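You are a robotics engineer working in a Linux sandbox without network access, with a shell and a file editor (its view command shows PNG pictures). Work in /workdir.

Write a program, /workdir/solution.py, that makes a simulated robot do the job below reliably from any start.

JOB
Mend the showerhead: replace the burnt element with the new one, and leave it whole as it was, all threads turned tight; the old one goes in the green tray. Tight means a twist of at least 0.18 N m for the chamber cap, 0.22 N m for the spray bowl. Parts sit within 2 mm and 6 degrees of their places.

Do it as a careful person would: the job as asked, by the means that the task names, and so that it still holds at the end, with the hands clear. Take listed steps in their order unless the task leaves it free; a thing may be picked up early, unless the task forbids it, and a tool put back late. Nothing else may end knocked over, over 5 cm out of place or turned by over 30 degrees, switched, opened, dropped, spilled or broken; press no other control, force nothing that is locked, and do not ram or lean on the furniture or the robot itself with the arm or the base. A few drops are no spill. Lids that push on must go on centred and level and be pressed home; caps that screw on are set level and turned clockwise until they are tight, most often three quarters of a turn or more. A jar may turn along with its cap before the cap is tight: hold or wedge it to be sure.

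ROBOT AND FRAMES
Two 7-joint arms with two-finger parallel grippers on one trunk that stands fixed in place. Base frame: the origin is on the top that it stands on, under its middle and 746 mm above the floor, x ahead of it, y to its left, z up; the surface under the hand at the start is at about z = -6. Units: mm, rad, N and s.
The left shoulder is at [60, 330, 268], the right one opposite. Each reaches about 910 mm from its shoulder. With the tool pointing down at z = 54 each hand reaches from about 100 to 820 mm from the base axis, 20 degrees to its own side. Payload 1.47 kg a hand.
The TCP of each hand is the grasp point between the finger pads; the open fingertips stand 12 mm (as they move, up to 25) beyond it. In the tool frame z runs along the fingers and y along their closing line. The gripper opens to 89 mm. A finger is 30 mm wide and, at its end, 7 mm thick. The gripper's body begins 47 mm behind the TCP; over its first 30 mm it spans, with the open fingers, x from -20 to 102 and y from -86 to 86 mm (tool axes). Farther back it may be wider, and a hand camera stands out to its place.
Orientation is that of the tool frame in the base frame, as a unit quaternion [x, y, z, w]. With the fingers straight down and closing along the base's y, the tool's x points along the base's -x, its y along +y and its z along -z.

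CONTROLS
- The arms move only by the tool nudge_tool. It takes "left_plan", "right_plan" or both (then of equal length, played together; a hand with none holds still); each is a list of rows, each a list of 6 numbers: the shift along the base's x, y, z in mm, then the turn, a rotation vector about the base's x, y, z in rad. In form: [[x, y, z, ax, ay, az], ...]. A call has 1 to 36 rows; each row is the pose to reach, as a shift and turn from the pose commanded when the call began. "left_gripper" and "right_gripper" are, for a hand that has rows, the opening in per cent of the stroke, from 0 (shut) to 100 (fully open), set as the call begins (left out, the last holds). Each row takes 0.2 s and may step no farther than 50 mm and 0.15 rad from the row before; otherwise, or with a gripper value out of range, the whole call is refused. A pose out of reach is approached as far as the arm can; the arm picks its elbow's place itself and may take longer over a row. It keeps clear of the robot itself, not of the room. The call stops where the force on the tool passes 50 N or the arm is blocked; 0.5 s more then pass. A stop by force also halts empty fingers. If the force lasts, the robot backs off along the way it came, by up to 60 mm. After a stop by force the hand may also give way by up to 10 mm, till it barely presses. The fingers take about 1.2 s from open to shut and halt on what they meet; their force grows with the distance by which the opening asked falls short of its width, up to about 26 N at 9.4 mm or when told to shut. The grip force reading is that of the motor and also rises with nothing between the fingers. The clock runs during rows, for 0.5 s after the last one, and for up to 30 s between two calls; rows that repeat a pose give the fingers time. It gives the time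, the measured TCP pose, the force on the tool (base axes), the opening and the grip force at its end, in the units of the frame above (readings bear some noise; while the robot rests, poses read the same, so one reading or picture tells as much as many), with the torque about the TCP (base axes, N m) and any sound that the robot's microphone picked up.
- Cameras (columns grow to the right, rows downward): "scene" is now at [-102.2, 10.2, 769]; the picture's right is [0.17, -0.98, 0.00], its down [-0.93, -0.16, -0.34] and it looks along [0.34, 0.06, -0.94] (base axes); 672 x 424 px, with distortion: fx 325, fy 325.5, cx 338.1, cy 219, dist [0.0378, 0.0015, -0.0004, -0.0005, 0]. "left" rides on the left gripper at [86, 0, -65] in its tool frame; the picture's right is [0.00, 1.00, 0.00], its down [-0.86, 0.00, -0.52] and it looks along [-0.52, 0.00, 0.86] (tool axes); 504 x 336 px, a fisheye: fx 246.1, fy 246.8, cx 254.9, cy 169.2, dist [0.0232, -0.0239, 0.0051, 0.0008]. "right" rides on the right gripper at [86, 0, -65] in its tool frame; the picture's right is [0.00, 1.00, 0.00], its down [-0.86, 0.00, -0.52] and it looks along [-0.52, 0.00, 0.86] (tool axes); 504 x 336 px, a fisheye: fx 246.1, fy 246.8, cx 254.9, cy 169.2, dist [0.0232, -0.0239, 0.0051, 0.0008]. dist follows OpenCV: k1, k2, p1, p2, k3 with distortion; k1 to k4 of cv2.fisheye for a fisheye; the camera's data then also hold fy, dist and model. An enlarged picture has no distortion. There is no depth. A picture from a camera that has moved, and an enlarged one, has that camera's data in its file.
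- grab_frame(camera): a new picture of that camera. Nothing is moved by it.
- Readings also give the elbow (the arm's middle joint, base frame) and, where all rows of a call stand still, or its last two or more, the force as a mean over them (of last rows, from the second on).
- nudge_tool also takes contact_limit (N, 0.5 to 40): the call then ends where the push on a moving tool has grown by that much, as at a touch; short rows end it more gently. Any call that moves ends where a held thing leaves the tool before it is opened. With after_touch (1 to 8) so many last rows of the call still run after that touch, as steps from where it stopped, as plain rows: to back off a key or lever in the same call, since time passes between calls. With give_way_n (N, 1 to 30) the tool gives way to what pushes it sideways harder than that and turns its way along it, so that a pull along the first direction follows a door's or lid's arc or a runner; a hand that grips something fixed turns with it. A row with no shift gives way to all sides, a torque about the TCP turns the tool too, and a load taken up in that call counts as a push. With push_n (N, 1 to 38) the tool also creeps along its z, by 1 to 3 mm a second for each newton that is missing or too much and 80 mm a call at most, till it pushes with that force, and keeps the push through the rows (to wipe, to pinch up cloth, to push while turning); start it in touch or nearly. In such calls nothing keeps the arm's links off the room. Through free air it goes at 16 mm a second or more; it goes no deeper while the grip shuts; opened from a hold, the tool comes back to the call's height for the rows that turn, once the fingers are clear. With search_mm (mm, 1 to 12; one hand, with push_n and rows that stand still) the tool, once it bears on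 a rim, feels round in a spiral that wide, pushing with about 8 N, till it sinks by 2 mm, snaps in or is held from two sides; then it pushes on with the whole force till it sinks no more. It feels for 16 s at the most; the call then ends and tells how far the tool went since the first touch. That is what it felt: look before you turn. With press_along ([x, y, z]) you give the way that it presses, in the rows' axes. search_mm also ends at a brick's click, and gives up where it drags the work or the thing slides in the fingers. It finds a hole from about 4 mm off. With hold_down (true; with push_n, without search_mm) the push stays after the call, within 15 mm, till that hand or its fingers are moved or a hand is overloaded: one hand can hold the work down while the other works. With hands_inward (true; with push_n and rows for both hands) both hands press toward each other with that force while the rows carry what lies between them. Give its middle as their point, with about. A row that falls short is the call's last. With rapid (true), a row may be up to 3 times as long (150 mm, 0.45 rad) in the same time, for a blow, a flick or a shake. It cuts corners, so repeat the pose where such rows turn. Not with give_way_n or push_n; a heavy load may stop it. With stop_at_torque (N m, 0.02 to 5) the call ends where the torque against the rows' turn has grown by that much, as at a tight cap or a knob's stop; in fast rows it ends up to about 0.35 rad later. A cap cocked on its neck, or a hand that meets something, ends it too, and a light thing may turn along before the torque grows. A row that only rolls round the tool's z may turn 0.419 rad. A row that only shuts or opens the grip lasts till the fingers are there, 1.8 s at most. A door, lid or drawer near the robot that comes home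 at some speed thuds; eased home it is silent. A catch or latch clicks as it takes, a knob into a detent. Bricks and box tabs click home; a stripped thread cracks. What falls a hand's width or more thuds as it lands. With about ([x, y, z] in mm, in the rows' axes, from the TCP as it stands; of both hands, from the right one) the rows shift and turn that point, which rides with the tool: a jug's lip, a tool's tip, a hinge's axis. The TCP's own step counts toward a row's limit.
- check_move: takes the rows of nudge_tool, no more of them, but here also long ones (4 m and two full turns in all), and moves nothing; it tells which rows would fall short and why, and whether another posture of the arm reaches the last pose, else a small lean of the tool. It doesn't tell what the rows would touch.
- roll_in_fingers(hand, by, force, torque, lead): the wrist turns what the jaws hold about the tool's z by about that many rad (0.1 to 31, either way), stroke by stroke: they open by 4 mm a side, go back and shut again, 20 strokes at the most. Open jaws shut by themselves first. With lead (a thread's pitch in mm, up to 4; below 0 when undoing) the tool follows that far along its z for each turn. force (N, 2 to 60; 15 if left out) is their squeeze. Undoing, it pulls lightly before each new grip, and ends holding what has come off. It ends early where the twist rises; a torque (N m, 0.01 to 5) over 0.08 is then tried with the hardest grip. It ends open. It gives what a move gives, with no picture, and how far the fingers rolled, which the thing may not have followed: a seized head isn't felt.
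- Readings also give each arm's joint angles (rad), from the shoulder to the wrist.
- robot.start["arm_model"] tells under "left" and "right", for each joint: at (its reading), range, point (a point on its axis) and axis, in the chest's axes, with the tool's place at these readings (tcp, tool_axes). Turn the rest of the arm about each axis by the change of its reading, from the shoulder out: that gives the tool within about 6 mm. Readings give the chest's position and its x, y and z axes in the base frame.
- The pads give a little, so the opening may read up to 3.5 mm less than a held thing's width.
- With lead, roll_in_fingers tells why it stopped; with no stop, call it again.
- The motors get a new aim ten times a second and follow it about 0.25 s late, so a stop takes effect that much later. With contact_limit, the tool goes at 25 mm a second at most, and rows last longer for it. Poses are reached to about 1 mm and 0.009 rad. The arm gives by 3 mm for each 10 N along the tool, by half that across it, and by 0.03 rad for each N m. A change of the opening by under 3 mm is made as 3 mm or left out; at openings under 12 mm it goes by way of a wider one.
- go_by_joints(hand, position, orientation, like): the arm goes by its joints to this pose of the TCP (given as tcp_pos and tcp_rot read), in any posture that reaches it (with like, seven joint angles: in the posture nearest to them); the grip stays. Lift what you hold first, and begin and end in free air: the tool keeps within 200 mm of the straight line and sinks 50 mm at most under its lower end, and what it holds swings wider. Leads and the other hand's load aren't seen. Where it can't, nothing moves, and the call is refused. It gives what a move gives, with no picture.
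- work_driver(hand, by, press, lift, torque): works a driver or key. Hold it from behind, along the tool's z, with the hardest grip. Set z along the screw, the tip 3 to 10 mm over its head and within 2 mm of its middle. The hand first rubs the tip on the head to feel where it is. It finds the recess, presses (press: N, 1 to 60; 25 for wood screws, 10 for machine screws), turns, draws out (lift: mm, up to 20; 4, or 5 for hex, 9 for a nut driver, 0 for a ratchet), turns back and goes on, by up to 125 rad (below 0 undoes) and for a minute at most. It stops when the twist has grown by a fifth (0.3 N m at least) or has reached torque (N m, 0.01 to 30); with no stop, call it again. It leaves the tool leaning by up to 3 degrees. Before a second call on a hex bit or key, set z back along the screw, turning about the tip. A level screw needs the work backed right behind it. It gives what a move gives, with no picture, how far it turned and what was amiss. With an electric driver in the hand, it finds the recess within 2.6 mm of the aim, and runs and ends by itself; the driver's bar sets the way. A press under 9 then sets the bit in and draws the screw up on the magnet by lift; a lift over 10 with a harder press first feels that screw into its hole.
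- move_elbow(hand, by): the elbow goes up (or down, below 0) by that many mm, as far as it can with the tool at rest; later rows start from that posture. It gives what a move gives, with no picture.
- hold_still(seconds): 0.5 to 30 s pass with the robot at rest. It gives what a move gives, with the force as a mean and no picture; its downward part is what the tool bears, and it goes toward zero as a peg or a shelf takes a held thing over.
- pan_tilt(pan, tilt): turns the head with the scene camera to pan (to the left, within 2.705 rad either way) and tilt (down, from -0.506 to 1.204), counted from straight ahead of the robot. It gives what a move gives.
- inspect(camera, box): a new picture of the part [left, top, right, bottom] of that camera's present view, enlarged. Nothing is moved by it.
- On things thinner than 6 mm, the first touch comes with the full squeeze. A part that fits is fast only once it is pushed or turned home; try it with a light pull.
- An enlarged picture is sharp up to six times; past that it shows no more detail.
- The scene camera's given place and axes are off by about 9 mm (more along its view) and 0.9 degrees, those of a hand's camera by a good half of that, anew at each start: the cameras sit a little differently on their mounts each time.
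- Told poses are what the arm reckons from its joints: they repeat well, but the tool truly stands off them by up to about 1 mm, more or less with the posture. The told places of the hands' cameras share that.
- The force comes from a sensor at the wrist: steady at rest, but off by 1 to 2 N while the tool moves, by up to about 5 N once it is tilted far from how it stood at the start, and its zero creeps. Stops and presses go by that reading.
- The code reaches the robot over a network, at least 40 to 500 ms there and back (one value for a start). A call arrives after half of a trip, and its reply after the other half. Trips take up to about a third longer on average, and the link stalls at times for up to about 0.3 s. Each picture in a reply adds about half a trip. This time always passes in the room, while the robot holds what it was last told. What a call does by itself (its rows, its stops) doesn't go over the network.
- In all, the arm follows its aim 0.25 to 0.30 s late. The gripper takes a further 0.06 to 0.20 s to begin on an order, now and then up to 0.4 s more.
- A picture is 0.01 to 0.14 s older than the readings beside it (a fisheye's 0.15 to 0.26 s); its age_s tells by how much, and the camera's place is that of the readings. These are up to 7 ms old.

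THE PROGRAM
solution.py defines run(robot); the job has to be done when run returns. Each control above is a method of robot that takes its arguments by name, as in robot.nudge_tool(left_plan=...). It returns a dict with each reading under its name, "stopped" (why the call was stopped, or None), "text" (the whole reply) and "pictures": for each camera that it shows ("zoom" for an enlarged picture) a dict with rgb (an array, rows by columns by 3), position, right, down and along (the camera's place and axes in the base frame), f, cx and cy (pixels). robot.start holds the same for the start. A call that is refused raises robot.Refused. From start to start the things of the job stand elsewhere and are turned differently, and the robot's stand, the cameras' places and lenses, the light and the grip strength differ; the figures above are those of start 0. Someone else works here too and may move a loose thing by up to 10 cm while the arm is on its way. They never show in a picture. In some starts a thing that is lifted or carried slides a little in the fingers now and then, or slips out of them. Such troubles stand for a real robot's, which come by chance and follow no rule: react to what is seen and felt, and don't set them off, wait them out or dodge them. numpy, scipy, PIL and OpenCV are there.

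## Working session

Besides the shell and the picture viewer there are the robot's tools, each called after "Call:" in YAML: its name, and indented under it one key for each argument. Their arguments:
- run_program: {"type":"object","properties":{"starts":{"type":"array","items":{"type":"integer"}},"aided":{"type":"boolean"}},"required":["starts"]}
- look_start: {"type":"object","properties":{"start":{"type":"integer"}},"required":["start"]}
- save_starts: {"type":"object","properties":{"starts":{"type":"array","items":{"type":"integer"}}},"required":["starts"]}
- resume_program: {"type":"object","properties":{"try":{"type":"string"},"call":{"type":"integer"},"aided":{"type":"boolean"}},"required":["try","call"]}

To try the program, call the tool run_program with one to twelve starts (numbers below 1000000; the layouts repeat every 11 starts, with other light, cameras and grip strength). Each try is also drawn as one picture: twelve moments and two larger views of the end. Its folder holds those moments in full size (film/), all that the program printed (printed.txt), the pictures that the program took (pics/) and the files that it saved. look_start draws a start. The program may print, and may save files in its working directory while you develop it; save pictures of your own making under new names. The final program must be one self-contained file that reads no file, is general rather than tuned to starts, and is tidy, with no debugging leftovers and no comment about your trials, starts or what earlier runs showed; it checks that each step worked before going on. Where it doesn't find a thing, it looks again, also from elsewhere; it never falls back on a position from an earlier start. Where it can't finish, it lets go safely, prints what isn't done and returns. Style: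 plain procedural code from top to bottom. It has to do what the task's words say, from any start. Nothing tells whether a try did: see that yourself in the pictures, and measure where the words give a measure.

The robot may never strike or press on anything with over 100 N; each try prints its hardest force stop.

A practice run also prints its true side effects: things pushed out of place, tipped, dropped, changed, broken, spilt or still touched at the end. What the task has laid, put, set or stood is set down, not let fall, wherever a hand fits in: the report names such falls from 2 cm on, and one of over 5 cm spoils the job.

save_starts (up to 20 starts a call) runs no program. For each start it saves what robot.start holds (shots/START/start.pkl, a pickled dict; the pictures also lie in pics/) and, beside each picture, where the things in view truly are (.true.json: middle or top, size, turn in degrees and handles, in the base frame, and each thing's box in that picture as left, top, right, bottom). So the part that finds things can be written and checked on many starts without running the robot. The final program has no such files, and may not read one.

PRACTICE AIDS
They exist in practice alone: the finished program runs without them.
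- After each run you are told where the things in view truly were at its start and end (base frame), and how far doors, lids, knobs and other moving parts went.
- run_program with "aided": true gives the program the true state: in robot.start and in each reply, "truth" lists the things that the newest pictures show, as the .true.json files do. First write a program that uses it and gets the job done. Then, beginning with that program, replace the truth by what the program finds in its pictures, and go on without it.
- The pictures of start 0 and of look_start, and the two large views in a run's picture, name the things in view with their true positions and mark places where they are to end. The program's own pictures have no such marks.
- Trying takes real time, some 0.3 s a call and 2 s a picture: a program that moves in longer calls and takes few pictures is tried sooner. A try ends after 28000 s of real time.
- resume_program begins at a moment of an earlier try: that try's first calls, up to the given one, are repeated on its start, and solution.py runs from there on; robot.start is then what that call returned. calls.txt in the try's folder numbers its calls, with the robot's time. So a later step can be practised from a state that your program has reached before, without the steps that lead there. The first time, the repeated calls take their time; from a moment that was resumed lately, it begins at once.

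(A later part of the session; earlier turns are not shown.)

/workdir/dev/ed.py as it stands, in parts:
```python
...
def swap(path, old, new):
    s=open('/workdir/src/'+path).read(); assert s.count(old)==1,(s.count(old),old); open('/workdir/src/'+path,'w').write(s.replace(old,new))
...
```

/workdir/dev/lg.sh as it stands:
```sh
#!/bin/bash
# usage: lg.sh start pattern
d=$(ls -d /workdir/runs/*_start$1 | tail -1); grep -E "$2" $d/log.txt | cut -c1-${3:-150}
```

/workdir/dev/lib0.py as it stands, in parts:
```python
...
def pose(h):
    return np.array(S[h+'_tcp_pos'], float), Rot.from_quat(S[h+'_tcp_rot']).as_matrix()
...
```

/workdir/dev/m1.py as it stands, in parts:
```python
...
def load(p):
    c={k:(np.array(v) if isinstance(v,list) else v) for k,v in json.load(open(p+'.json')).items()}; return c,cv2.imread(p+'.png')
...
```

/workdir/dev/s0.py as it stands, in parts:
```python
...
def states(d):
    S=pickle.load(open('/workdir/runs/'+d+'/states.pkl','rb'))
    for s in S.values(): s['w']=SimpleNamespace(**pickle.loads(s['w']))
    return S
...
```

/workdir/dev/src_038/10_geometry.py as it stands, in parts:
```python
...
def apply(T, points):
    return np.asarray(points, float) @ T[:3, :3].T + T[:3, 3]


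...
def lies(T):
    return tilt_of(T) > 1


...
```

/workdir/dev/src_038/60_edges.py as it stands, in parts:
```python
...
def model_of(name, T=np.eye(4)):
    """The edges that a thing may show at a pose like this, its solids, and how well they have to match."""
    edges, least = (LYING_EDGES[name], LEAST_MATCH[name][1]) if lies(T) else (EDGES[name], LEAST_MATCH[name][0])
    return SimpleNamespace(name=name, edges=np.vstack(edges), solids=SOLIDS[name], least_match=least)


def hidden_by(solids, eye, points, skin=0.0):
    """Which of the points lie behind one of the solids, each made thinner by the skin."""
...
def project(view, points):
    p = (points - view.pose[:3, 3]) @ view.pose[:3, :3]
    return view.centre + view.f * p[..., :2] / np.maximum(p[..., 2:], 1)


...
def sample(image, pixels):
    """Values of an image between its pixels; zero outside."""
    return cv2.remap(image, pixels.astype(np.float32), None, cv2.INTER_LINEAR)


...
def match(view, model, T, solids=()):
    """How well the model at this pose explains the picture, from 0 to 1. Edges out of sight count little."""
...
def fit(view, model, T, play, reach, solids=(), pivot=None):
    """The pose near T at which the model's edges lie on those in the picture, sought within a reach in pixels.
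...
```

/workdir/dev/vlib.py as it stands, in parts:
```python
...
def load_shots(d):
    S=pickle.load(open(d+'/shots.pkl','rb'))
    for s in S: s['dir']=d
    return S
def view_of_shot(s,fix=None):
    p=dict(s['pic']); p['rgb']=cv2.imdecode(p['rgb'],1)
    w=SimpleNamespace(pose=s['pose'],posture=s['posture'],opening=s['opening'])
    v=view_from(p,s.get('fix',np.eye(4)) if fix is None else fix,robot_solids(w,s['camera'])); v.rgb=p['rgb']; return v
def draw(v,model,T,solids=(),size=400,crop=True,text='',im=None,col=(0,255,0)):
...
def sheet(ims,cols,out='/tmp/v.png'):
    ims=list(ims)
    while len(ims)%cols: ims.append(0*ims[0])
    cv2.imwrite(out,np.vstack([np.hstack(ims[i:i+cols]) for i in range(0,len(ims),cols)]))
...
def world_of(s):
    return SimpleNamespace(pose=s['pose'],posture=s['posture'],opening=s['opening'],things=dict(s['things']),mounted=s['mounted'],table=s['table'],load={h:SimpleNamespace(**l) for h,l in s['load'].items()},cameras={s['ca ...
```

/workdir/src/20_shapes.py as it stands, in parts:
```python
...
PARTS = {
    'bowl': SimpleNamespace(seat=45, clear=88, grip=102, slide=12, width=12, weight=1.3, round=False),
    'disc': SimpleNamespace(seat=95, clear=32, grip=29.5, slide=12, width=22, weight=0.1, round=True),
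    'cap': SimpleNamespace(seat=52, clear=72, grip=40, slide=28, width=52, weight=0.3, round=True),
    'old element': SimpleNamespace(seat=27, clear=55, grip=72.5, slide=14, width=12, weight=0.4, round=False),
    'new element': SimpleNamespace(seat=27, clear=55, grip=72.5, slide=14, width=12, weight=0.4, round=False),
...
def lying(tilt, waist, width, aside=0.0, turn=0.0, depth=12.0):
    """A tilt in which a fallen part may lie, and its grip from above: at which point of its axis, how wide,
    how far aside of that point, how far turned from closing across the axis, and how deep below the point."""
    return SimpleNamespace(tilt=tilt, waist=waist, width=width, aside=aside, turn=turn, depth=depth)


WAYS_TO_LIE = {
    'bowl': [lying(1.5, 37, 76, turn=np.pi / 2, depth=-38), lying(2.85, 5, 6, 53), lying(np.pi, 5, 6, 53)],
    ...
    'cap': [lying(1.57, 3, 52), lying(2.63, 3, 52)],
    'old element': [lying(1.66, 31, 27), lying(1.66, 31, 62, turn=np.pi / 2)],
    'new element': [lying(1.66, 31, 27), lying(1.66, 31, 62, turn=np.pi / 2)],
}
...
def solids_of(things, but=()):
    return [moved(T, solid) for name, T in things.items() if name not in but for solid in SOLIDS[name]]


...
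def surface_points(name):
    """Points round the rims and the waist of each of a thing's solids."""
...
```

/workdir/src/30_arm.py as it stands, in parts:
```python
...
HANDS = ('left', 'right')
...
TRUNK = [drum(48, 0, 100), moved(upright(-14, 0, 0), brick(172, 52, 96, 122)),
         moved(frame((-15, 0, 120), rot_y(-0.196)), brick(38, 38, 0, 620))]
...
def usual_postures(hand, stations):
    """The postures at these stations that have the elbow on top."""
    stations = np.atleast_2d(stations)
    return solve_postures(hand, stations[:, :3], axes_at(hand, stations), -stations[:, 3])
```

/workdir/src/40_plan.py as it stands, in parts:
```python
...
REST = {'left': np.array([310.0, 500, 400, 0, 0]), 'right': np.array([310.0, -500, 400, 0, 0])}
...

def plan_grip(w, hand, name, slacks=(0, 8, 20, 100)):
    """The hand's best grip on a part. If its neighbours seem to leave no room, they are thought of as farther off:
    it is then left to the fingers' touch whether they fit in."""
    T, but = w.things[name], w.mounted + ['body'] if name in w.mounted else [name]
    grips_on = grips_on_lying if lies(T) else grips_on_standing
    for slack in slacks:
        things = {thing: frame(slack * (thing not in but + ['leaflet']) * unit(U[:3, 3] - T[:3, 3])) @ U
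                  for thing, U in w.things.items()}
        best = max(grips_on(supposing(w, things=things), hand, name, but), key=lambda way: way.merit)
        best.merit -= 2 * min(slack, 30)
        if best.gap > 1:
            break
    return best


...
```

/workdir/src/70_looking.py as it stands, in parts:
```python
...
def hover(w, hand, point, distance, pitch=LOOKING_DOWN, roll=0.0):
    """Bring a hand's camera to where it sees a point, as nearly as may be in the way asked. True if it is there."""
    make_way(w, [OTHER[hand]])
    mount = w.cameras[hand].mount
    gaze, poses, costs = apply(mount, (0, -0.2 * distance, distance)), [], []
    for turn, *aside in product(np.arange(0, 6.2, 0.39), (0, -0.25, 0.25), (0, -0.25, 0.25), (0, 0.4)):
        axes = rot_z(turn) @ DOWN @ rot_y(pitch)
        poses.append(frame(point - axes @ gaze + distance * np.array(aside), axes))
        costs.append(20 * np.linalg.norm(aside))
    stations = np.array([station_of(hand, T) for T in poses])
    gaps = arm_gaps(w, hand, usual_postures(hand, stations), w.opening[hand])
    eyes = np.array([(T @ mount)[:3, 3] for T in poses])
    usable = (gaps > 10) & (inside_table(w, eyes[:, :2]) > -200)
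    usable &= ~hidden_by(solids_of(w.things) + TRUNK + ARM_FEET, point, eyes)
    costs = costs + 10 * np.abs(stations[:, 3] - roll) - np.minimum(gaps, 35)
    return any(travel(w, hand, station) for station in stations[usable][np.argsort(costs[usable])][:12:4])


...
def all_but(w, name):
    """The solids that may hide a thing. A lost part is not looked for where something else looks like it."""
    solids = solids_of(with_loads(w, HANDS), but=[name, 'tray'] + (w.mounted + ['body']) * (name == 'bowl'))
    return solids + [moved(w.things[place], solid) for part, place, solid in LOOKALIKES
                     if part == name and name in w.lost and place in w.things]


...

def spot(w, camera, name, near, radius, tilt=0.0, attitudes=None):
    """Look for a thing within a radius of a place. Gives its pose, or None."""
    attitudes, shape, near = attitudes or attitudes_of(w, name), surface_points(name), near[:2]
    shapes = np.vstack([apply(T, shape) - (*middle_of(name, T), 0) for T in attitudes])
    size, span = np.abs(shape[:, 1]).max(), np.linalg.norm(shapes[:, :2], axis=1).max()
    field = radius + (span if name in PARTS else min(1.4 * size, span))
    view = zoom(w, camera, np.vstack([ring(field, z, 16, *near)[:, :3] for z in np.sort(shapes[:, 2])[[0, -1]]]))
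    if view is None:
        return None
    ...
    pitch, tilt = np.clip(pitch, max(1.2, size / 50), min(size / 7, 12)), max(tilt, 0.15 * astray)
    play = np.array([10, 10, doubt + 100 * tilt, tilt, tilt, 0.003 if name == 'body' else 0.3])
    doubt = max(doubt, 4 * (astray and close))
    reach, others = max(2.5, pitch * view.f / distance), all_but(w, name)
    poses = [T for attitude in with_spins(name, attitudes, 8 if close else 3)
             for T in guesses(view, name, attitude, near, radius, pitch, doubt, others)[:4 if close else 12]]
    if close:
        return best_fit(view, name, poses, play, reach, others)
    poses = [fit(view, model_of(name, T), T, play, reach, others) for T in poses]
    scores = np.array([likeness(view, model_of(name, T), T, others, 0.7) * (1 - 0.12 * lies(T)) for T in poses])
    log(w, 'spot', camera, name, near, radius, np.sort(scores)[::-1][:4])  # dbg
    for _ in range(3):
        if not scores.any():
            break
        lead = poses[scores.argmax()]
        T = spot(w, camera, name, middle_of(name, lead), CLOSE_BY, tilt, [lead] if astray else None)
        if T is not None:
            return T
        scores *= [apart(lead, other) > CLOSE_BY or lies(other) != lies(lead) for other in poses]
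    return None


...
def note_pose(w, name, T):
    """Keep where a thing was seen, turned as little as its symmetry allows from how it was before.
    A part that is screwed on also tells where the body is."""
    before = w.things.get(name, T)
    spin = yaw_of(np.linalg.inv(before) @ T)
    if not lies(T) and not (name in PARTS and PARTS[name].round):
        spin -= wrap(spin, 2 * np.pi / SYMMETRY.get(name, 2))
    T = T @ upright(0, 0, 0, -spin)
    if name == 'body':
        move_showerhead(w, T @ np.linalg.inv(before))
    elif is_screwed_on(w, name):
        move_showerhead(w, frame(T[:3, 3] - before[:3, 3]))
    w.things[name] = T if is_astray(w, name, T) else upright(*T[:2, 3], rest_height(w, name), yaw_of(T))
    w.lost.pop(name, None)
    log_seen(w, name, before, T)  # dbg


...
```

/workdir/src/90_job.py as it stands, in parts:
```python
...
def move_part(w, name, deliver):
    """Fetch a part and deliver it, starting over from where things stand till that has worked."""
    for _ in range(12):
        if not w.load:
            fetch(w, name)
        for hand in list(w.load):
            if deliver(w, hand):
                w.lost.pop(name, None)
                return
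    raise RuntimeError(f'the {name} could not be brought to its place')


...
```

```bash
cd /workdir && for p in "66 265" "73 285" "76 285" "13 329"; do set -- $p; echo == $1; dev/lg.sh $1 'SEEN new|GRIP|NO ROUTE|shut|offered|>|best fit new element True' 150 | awk -v c=$2 '$1>=c' | head -24; done
```

```text
== 66
277  460.2 best fit new element True 1.1
281  508.2 best fit new element True 1.11
281  508.2 SEEN new element [109.05 -41.83   1.25] ASTRAY err [ 20.83 -85.71 -10.78] tilt 83.0 95
== 73
306  521.8 best fit new element True 1.13
311  578.2 best fit new element True 1.24
311  578.2 SEEN new element [ 48.44 -58.29  18.32] ASTRAY err [-0.3  -0.9  -0.78] tilt 95.1 95
345  647.9 best fit new element True 1.19
345  647.9 SEEN new element [-0.1   0.07 -2.49] ASTRAY err [-0.55  0.76 -3.16] tilt 94.6 95
349  666.7      > nudge_tool stopped in row 7 (left hand): touch
349  666.7 GRIP FAILED left 39.9 [0.3 0.5 1.4] [ 0.24 -0.11 27.46]
357  675.6      > check_move left hand would fall short: row 23, 24, 25, 26, 27, 28, 29, 30, 31, 32, 33, 34, 35, 36 (row 23: the arm would meet the ro
358  675.6      > check_move left hand would fall short: row 22, 23, 24, 25, 26, 27, 28, 29, 30, 31, 32, 33, 34, 35, 36 (row 22: the arm would meet th
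359  675.6      > check_move left hand would fall short: row 24, 25, 26, 27, 28, 29, 30, 31, 32, 33, 34, 35, 36 (row 24: the arm would meet the robot'
359  675.6 NO ROUTE left [121.45 -75.24  85.5   -1.67   0.  ]
366  683.4 best fit new element True 1.22
366  683.4 SEEN new element [0.21 0.25 1.74] ASTRAY err [-0.34  0.49 -0.91] tilt 93.67 95
368  700.6      > nudge_tool stopped in row 7 (left hand): touch
368  700.6 GRIP FAILED left 40.5 [-0.3  0.3  2.3] [ 0.31  0.17 23.86]
386  722.7 best fit new element True 1.11
401  782.8 best fit new element True 1.54
401  782.8 SEEN new element [-0.12 -0.19  2.47] ASTRAY err [-0.39  0.41  0.52] tilt 95.58 95
416  818.4 best fit new element True 1.05
416  818.4 SEEN new element [-1.04 -0.31 -1.21] ASTRAY err [-1.4   0.35 -1.13] tilt 96.41 95
418  835.2      > nudge_tool stopped in row 7 (right hand): touch
418  835.2 GRIP FAILED right 40.8 [ 0.6 -0.2  1. ] [ 0.09  0.68 25.43]
426  845.2      > check_move right hand would fall short: row 23, 24, 25, 26, 27, 28, 33, 34, 35, 36 (row 23: the arm would meet the robot's body; sho
427  845.2      > check_move right hand would fall short: row 23, 24, 25, 26, 27, 28, 29, 30, 31, 32, 33, 34, 35, 36 (row 23: the arm would meet the r
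== 76
292  466.6 best fit new element True 1.4
294  466.6 best fit new element True 1.19
297  466.6 best fit new element True 1.25
299  466.6 best fit new element True 1.3
306  544.5 best fit new element True 1.39
308  544.5 best fit new element True 1.03
321  627.7 best fit new element True 1.51
323  627.7 best fit new element True 1.37
327  686.1 best fit new element True 1.56
329  686.1 best fit new element True 1.68
331  686.1 best fit new element True 1.68
333  686.1 best fit new element True 1.58
350  797.1 best fit new element True 1.37
352  797.1 best fit new element True 1.39
354  797.1 best fit new element True 1.45
356  797.1 best fit new element True 1.43
364  891.5 best fit new element True 1.25
368  908.0 best fit new element True 1.18
368  908.0 SEEN new element [   3.71 -106.     23.46] ASTRAY err [  -3.62 -101.99   39.92] tilt 2.45 95
374  924.0      > check_move right hand would fall short: row 26, 27, 28, 29, 30, 31, 32, 33, 34, 35, 36 (row 26: the arm would meet the robot's body;
375  924.0      > check_move right hand would fall short: row 26, 27, 28, 29, 30, 31, 32, 33, 34, 35, 36 (row 26: the arm would meet the robot's body;
376  924.0      > check_move right hand would fall short: row 26, 27, 28, 29, 30, 31, 32, 33, 34, 35, 36 (row 26: the arm would meet the robot's body;
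376  924.0 NO ROUTE right [-55.12 108.65 281.01   1.29   0.2 ]
385  935.2 NO ROUTE right [-228.15  121.28  265.34   -0.97    0.4 ]
== 13
342  635.5 best fit new element True 1.27
346  667.1 best fit new element True 1.57
346  667.1 SEEN new element [-48.19  52.67  19.13] ASTRAY err [-0.99  0.23  2.03] tilt 94.78 95
377  748.6 best fit new element True 1.29
377  748.6 SEEN new element [ 1.12 -0.52 -0.67] ASTRAY err [-0.07 -0.27  1.05] tilt 94.71 95
380  766.7      > nudge_tool stopped in row 6 (left hand): touch
380  766.7 GRIP FAILED left 40.6 [-0.4  0.9  0.5] [ 0.46 -0.5  27.17]
392  788.5 best fit new element True 1.35
392  788.5 SEEN new element [0.05 0.67 0.91] ASTRAY err [0.08 0.33 1.29] tilt 95.95 95
396  810.1      > nudge_tool stopped in row 5 (left hand): touch
396  810.1 GRIP FAILED left 40.6 [-0.5  0.5  1. ] [-0.5  -0.07 31.69]
414  843.2 best fit new element True 1.27
414  843.2 SEEN new element [ 0.34 -0.6   2.6 ] ASTRAY err [-0.75 -0.34  2.8 ] tilt 97.98 95
417  861.9      > nudge_tool stopped in row 7 (right hand): touch
417  861.9 GRIP FAILED right 41.0 [ 0.2 -0.3 -0.8] [ 0.63 -0.53 24.6 ]
429  888.5 best fit new element True 1.33
429  888.5 SEEN new element [-0.74  0.95 -1.32] ASTRAY err [-1.45  0.71  2.28] tilt 96.5 95
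431  906.7      > nudge_tool stopped in row 6 (right hand): touch
431  906.7 GRIP FAILED right 41.0 [ 0.2 -0.2  0.7] [ 0.3   0.45 28.21]
440  925.8 best fit new element True 1.27
440  925.8 SEEN new element [ 0.29 -1.09 -0.53] ASTRAY err [-0.01 -0.4   2.17] tilt 95.71 95
444  945.4      > nudge_tool stopped in row 3 (left hand): touch
444  945.4 GRIP FAILED left 40.6 [-0.6  1.2  2.4] [ 0.22 -1.46 45.17]
457  967.3 best fit new element True 1.17
```

```bash
cd /workdir && cat > /tmp/a.py <<'E'
exec(open('/workdir/dev/s0.py').read())
ims=[]
for d,calls in (('039_start66',(281,)),('039_start73',(345,416)),('039_start13',(377,414)),('039_start76',(292,329,368))):
    S=load_shots('runs/'+d)
    for s in S:
        if s['call'] in calls:
            v=view_of_shot(s); T=s['things']['new element']; ims.append(draw(v,model_of('new element',T),T,crop=False,text=d+' '+str(s['call'])))
sheet(ims,4)
E
python3 /tmp/a.py; dev/lg.sh 66 'spot|best' 120 | awk '$1>=265'; dev/lg.sh 76 'spot|best|travel|swing|NO' 120 | awk '$1>=285 && $1<330'
```

```text
272  460.2 best fit new element False 0
273  460.2 spot right new element [226.33  19.45] 60.0 [0.32 0.32 0.   0.  ]
274  460.2 best fit new element False 0
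275  460.2 spot right new element [226.33 139.45] 60.0 [0. 0. 0. 0.]
276  460.2 spot right new element [346.33  19.45] 60.0 [0.43 0.43 0.42 0.42]
277  460.2 best fit new element True 1.1
280  508.2 spot right new element [362.27  29.11] 30 [0.42 0.42 0.   0.  ]
281  508.2 best fit new element True 1.11
288  466.6 swing left False [140.68  17.68 128.99   0.3    0.  ]
290  466.6 best fit new element False 0
291  466.6 spot left new element [ 80.68 -42.32] 60.0 [0.41 0.41 0.33 0.33]
292  466.6 best fit new element True 1.4
293  466.6 spot left new element [80.68 77.68] 60.0 [0.38 0.38 0.34 0.34]
294  466.6 best fit new element True 1.19
295  466.6 spot left new element [200.68 -42.32] 60.0 [0.51 0.46 0.46 0.36]
296  466.6 best fit new element False 0
297  466.6 best fit new element True 1.25
298  466.6 spot left new element [200.68  77.68] 60.0 [0.48 0.48 0.39 0.39]
299  466.6 best fit new element True 1.3
305  544.5 spot scene new element [ 35.68 -87.32] 105.0 [0.39 0.39 0.36 0.36]
306  544.5 best fit new element True 1.39
307  544.5 spot scene new element [ 35.68 122.68] 105.0 [0.39 0.39 0.37 0.37]
308  544.5 best fit new element True 1.03
311  601.7 travel left 37 [-22.83 143.53 253.38  -0.     0.35] True
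314  605.6 swing left False [-22.83 143.53 253.38  -0.     0.35]
315  605.6 spot left new element [-46.31 148.2 ] 30 [0.36 0.36 0.   0.  ]
316  605.6 best fit new element False 0
318  627.7 travel left 16 [-88.09 191.4  157.38   1.57   0.35] True
319  627.7 spot left new element [-46.31 148.2 ] 30 [0. 0. 0. 0.]
320  627.7 spot scene new element [245.68 -87.32] 105.0 [0.55 0.55 0.55 0.51]
321  627.7 best fit new element True 1.51
322  627.7 spot scene new element [245.68 122.68] 105.0 [0.41 0.41 0.36 0.36]
323  627.7 best fit new element True 1.37
325  686.1 travel left 17 [118.23  73.85 383.44   0.13   0.35] True
326  686.1 spot left new element [ 35.68 -87.32] 105.0 [0.55 0.55 0.44 0.38]
327  686.1 best fit new element True 1.56
328  686.1 spot left new element [ 35.68 122.68] 105.0 [0.5  0.5  0.44 0.44]
329  686.1 best fit new element True 1.68
```

View /tmp/v.png

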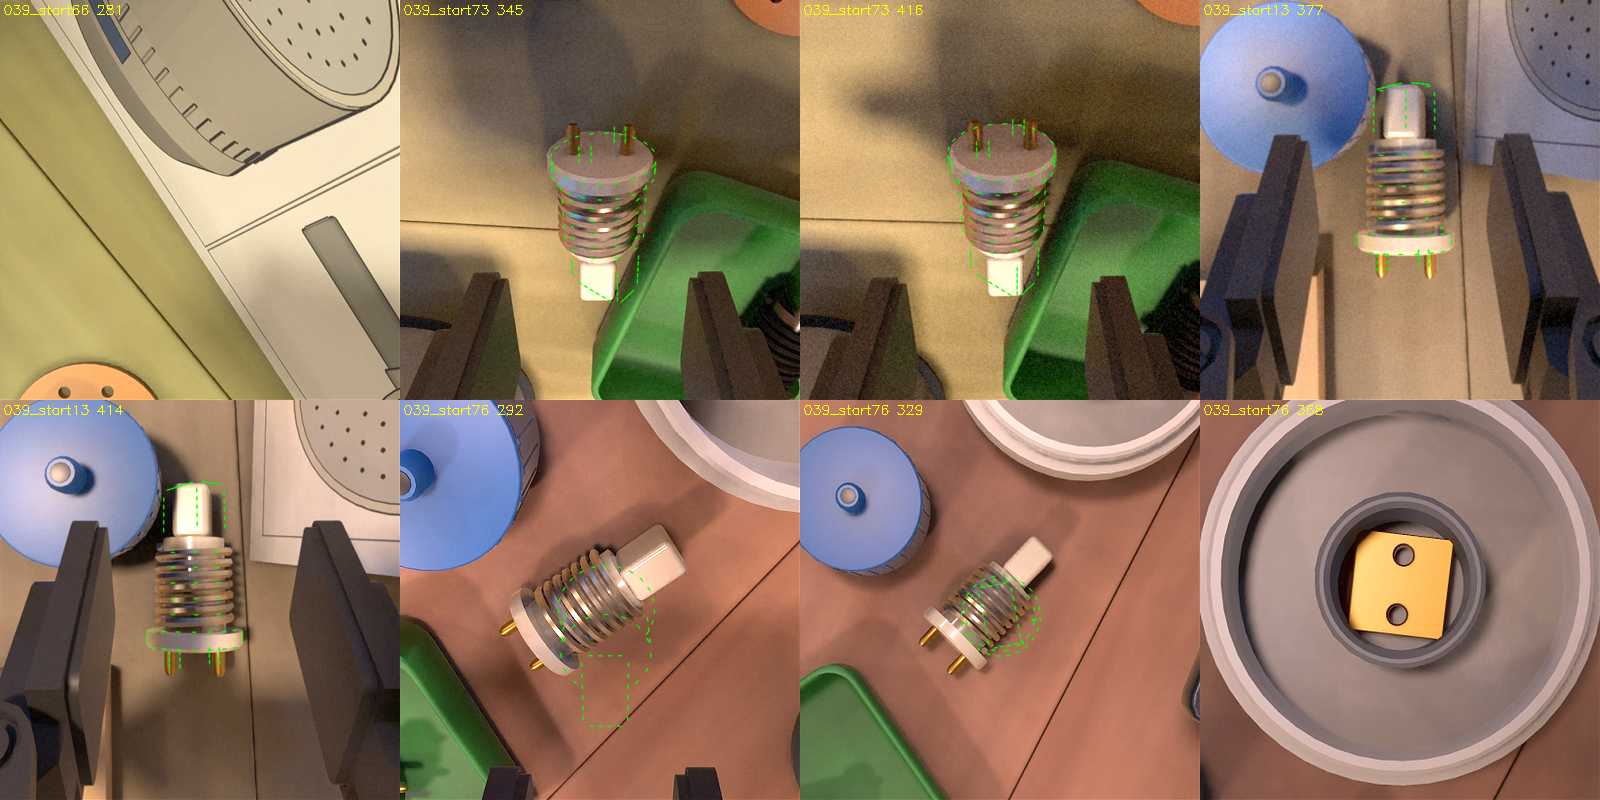

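```bash
cd /workdir && cat > dev/g1.py <<'E'
exec(open('/workdir/dev/s0.py').read())
import os
rows=[]
for d in sorted(glob.glob('runs/03[4-9]_*')):
    if not os.path.exists(d+'/shots.pkl'): continue
    S=load_shots(d); ST=states(d[5:])
    for s in S:
        if s['tag']!='spot new element' or s['radius']>20 or s['camera']=='scene': continue
        nxt=[c for c in ST if c>s['call']]; later=[q for q in S if q['call']>s['call']]
        th=later[0]['things'] if later and (not nxt or later[0]['call']<min(nxt)) else ST[min(nxt)]['w'].things if nxt else None
        if not th or 'new element' not in th: continue
        T=th['new element']
        if 'new element' in s['things'] and np.allclose(T,s['things']['new element']): continue
        tr=s['truth'].get('new element'); ok=tr and np.linalg.norm((apply(T,(0,0,31))-tr['centre'])[:2])<10
        rows.append((d[5:],s['call'],ok,T,s))
pickle.dump(rows,open('/tmp/rows.pkl','wb')); print(len(rows))
E
python3 dev/g1.py; cat > dev/g2.py <<'E'
exec(open('/workdir/dev/s0.py').read())
out={}
for d,c,ok,T,s in pickle.load(open('/tmp/rows.pkl','rb')):
    v=view_of_shot(s); w=world_of(s); w.lost={}
    def col(P): return sample(v.image,project(v,apply(T,P))[None])[0]
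    tab=col([(x,y,60) for x in (-6,0,6) for y in (-3,0,3)]); 
    e=apply(np.linalg.inv(T),v.pose[:3,3]); a=np.arctan2(e[1],e[0])
    coil=col([(13*np.cos(a+b),13*np.sin(a+b),z) for b in (-.6,0,.6) for z in np.arange(18,40,1.)])
    f=np.array([match(v,model_of('new element',T),T,all_but(w,'new element')),np.median(tab.mean(1))-np.median(coil.mean(1)),np.median(coil@[1,0,-1])-np.median(tab@[1,0,-1]),np.abs(np.diff(coil.mean(1))).mean(),np.median(tab.mean(1))-np.median(v.image.mean(2)),np.median(v.image@[1,0,-1])-np.median(tab@[1,0,-1]),apply(T,surface_points('new element'))[:,2].min()-s['table']])
    out.setdefault((bool(ok),bool(lies(T))),[]).append(f)
    if not ok: print(d,c,lies(T),f)
for k,F in out.items():
    if k[0]: print(k,len(F),*np.percentile(F,[0,10,50,100],axis=0),sep='\n  ')
E
python3 dev/g2.py
```

```text
Traceback (most recent call last):
  File "/workdir/dev/g1.py", line 6, in <module>
    S=load_shots(d); ST=states(d[5:])
                        ~~~~~~^^^^^^^
  File "<string>", line 3, in states
FileNotFoundError: [Errno 2] No such file or directory: '/workdir/runs/034_start40/states.pkl'
Traceback (most recent call last):
  File "/workdir/dev/g2.py", line 3, in <module>
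    for d,c,ok,T,s in pickle.load(open('/tmp/rows.pkl','rb')):
                                  ~~~~^^^^^^^^^^^^^^^^^^^^^^
FileNotFoundError: [Errno 2] No such file or directory: '/tmp/rows.pkl'
```

```bash
cd /workdir && sed -i "s#exists(d+'/shots.pkl')#exists(d+'/states.pkl')#" dev/g1.py && python3 dev/g1.py && python3 dev/g2.py
```

```text
127
036_start0 345 True [  0.55  -0.3   -0.17   0.09  -0.36  -0.13 -14.39]
038_start66 240 False [0.77 0.38 0.29 0.11 0.21 0.14 0.  ]
038_start66 263 False [ 0.53 -0.02 -0.05  0.03  0.37 -0.3  20.27]
038_start66 302 False [ 0.56 -0.48 -0.72  0.02 -0.47 -0.65 10.08]
039_start66 281 True [  0.34  -0.17  -0.29   0.09  -0.1   -0.28 -13.52]
039_start76 368 False [ 0.59  0.28  0.2   0.04  0.29 -0.57 23.05]
039_start76 922 False [ 0.53  0.48 -0.58  0.05  0.41 -0.5  42.99]
(True, False)
  82
  [ 0.59 -0.3  -0.21  0.01 -0.1  -0.04  0.  ]
  [ 0.64  0.22 -0.12  0.01  0.28  0.    0.  ]
  [0.73 0.63 0.16 0.03 0.54 0.19 0.  ]
  [  0.87   1.27   0.34   0.19   0.86   0.38 264.07]
(True, True)
  38
  [ 0.29  0.12 -0.2   0.05  0.07 -0.13 -8.86]
  [ 0.33  0.21 -0.02  0.13  0.19 -0.06  0.03]
  [0.45 0.64 0.07 0.23 0.53 0.06 1.  ]
  [ 0.74  1.18  1.05  0.32  1.09  1.02 10.  ]
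```

```bash
cd /workdir && cat > /tmp/e.py <<'E'
exec(open('/workdir/dev/ed.py').read())
swap('20_shapes.py',"""WAYS_TO_LIE = {""","""LYING_ELEMENT = [lying(1.66, 31, 27), lying(1.66, 6, 32), lying(1.66, 31, 62, turn=np.pi / 2)]
WAYS_TO_LIE = {""")
swap('20_shapes.py',"""    'old element': [lying(1.66, 31, 27), lying(1.66, 31, 62, turn=np.pi / 2)],
    'new element': [lying(1.66, 31, 27), lying(1.66, 31, 62, turn=np.pi / 2)],""","""    'old element': LYING_ELEMENT,
    'new element': LYING_ELEMENT,""")
swap('40_plan.py',"slacks=(0, 8, 20, 100)","slacks=(0, 4, 8, 13, 20, 100)")
swap('70_looking.py',"    if not lies(T) and not (name in PARTS and PARTS[name].round):","    if not (lies(T) and lies(before)) and not (name in PARTS and PARTS[name].round):")
swap('70_looking.py',"usable &= ~hidden_by(solids_of(w.things) + TRUNK","usable &= ~hidden_by(solids_of(w.things, but=w.lost) + TRUNK")
swap('70_looking.py',"""    poses = [fit(view, model_of(name, T), T, play, reach, others) for T in poses]
    scores =""","""    poses = [fit(view, model_of(name, T), T, play, reach, others) for T in poses]
    poses = [T for T in poses if not astray or is_among(T, attitudes, 8 + 2 * doubt)]
    scores =""")
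swap('70_looking.py',"""        if T is not None:
            return T
        scores *=""","""        if T is not None and (not astray or is_among(T, attitudes, 8 + 2 * doubt)):
            return T
        scores *=""")
swap('70_looking.py','''def spot(w, camera''','''def is_among(T, attitudes, margin):
    """Whether a pose stands or lies at about the height of one of the attitudes."""
    return any(lies(T) == lies(attitude) and abs(T[2, 3] - attitude[2, 3]) < margin for attitude in attitudes)


def spot(w, camera''')
swap('90_job.py',"for _ in range(12):","for _ in range(20):")
E
python3 /tmp/e.py; time python3 dev/p3.py;  cat > /tmp/a.py <<'E'
exec(open('/workdir/dev/s0.py').read())
for d,c in (('039_start73',340),('039_start13',372)):
    S=states(d); w=S[min(k for k in S if k>=c)]['w']; w.barred=[]; w.posture={h:usual_postures(h,REST[h])[0] for h in HANDS}
    for i in range(6):
        G={h:plan_grip(w,h,'new element') for h in HANDS}; h=max(HANDS,key=lambda h:G[h].merit+8*(h=='left')); print(d,h,G[h]); w.barred.append(G[h].station)
E
python3 /tmp/a.py
```

```text
0 .,.....,,.,. 1
1 ,.,A...,,,,. 1
2 ..,,...,,,.. 1
3 ,A,,,,..,,., 2
4 .,,.,,....,, 1
5 ,,,.,,..,.,. 2
6 ,,,.,,,,,,.. 1
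7 .,.,..,..,., 1
8 .,..,.,.,.,T 2
9 ......,,,,.. 4
10 .,,,,,.,,,,, 2
{'.': 60, ',': 69, 'A': 2, 'T': 1}
039_start73 left namespace(station=array([155.54, -73.32,  32.23,  -1.7 ,   0.7 ]), gap=np.float64(3.3400778603533574), width=32, plain=False, merit=np.float64(-1.4599221396466433))
039_start73 left namespace(station=array([155.54, -73.32,  32.23,   1.44,  -0.7 ]), gap=np.float64(3.3400778603533574), width=32, plain=False, merit=np.float64(-1.4599221396466433))
039_start73 left namespace(station=array([146.46, -74.28,  28.44,   1.47,   0.  ]), gap=np.float64(3.5883800600159113), width=32, plain=False, merit=np.float64(-6.411619939984089))
039_start73 left namespace(station=array([146.46, -74.28,  28.44,  -1.68,   0.  ]), gap=np.float64(3.5883800600158757), width=32, plain=False, merit=np.float64(-6.411619939984124))
039_start73 left namespace(station=array([150.67, -73.83,  32.07,   1.46,  -0.35]), gap=np.float64(4.882033971456927), width=32, plain=False, merit=np.float64(-6.517966028543073))
039_start73 left namespace(station=array([150.67, -73.83,  32.07,  -1.69,   0.35]), gap=np.float64(4.88203397145686), width=32, plain=False, merit=np.float64(-6.517966028543141))
039_start13 left namespace(station=array([292.55, -33.72,  34.9 ,   2.5 ,   0.7 ]), gap=np.float64(3.4336062491878856), width=32, plain=False, merit=np.float64(6.633606249187885))
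039_start13 left namespace(station=array([293.21, -24.62,  31.11,  -0.65,   0.  ]), gap=np.float64(3.6076501437227932), width=32, plain=False, merit=np.float64(1.6076501437227932))
039_start13 left namespace(station=array([293.21, -24.62,  31.11,   2.49,   0.  ]), gap=np.float64(3.6076501437227932), width=32, plain=False, merit=np.float64(1.6076501437227932))
039_start13 right namespace(station=array([292.55, -33.72,  34.9 ,   0.59,   0.7 ]), gap=np.float64(3.433606249188074), width=32, plain=False, merit=np.float64(6.633606249188073))
039_start13 right namespace(station=array([292.9 , -28.84,  34.74,   0.59,   0.35]), gap=np.float64(5.847767727938752), width=32, plain=False, merit=np.float64(2.4477677279387517))
039_start13 right namespace(station=array([293.21, -24.62,  31.11,  -2.56,   0.  ]), gap=np.float64(3.6076501437225765), width=32, plain=False, merit=np.float64(1.6076501437225765))
real	0m31.714s
user	0m31.346s
sys	0m0.526s
```

```bash
cd /workdir && ls && ls dev src && wc -l src/* && cat dev/topple.py && cat dev/build.py
```

```text
dev
pics
runs
shots
solution.py
src
start0
dev:
build.py
collect.py
dbg.py
drop.py
e1.py
e10.py
e11.py
e12.py
e13.py
e14.py
e2.py
e3.py
e4.py
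e5.py
e6.py
e7.py
e8.py
e9.py
ed.py
f0.py
f1.py
f2.py
f3.py
g0.py
g1.py
g2.py
good_031.py
kin0.py
layouts.py
lean.py
lg.sh
lib0.py
m1.py
only_survey.py
ov.py
ov2.py
p0.py
p1.py
p2.py
p3.py
p4.py
plan.py
s0.py
sheet.py
src_032
src_038
stub.py
t1.py
t2.py
t3.py
t4.py
tmp.py
topple.py
v0.py
v1.py
v10.py
v11.py
v2.py
v3.py
v4.py
v5.py
v6.py
v7.py
v8.py
v9.py
vlib.py

src:
00_head.py
10_geometry.py
20_shapes.py
30_arm.py
40_plan.py
50_motion.py
60_edges.py
70_looking.py
80_handling.py
83_threads.py
86_holding.py
90_job.py
    20 src/00_head.py
    78 src/10_geometry.py
   103 src/20_shapes.py
   132 src/30_arm.py
   450 src/40_plan.py
   182 src/50_motion.py
   225 src/60_edges.py
   444 src/70_looking.py
   199 src/80_handling.py
   138 src/83_threads.py
    74 src/86_holding.py
    90 src/90_job.py
  2135 total
TOPPLED = []
_fetch = fetch
def fetch(w, name):
    _fetch(w, name)
    if name == 'new element' and w.load and not TOPPLED and not lies(list(w.load.values())[0].origin) and list(w.load.values())[0].origin[2, 3] < 50:
        TOPPLED.append(1); hand = list(w.load)[0]; l = w.load[hand]; rng = np.random.default_rng(int(abs(w.robot.start['left_tcp_pos'][0]) * 10 + 1000 * abs(w.table)))
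        sol = solids_of(w.things) + TRUNK + ARM_FEET
        for _ in range(3000):
            a = rng.uniform(0, 6.28); s = rng.choice([1, -1]); P = frame(np.r_[np.cos(a), np.sin(a), 0] * rng.uniform(45, 100)) @ l.origin @ upright(0, 0, 0, rng.uniform(0, 6.28))
            c = distance_to(sol, apply(P @ frame((3 * s, 0, 17), rot_y(1.66 * s)), surface_points(name))).min()
            if not 0 < c < 25: continue
            T = P @ frame((0, 0, 2), rot_y(0.3 * s)) @ np.linalg.inv(l.in_tool); st, g = roomiest(w, hand, station_of(hand, T)[None], 45)
            if g > 4 and travel(w, hand, st, 60): break
        else:
            print('no topple'); return
        move_straight(w, hand, T, 5, contact_limit=3); set_fingers(w, hand, 45); command(w, 'hold_still', seconds=2); move_straight(w, hand, raised(T, 60))
        w.things[name] = l.origin; del w.load[hand]; command(w, 'grab_frame', camera=hand); t = DBG.now.get(name, {})
        print('TOPPLED', t.get('centre'), t.get('tilt'), round(c), DBG.calls)
_hand_over = hand_over
def hand_over(w, giver):
    c = DBG.calls; r = _hand_over(w, giver); print('HANDED', r, list(w.load), c, DBG.calls); return r
_lay_down = lay_down
def lay_down(w, hand):
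    c = DBG.calls; l = w.load[hand]; _lay_down(w, hand); print('LAID', hand, l.width, round(station_of(hand, w.pose[hand])[4], 2), c, DBG.calls)
import sys,glob
src=''.join(open(f).read().rstrip('\n')+'\n\n\n' for f in sorted(glob.glob('/workdir/src/*.py')))
if len(sys.argv)==1: src='\n'.join(l for l in src.split('\n') if not l.endswith('# dbg'))
src+=''.join(open(f).read().rstrip('\n')+'\n\n\n' for f in sys.argv[1:])
open('/workdir/solution.py','w').write(src.rstrip('\n')+'\n')
compile(src,'solution.py','exec'); print(len(src.split('\n')),'lines')
```

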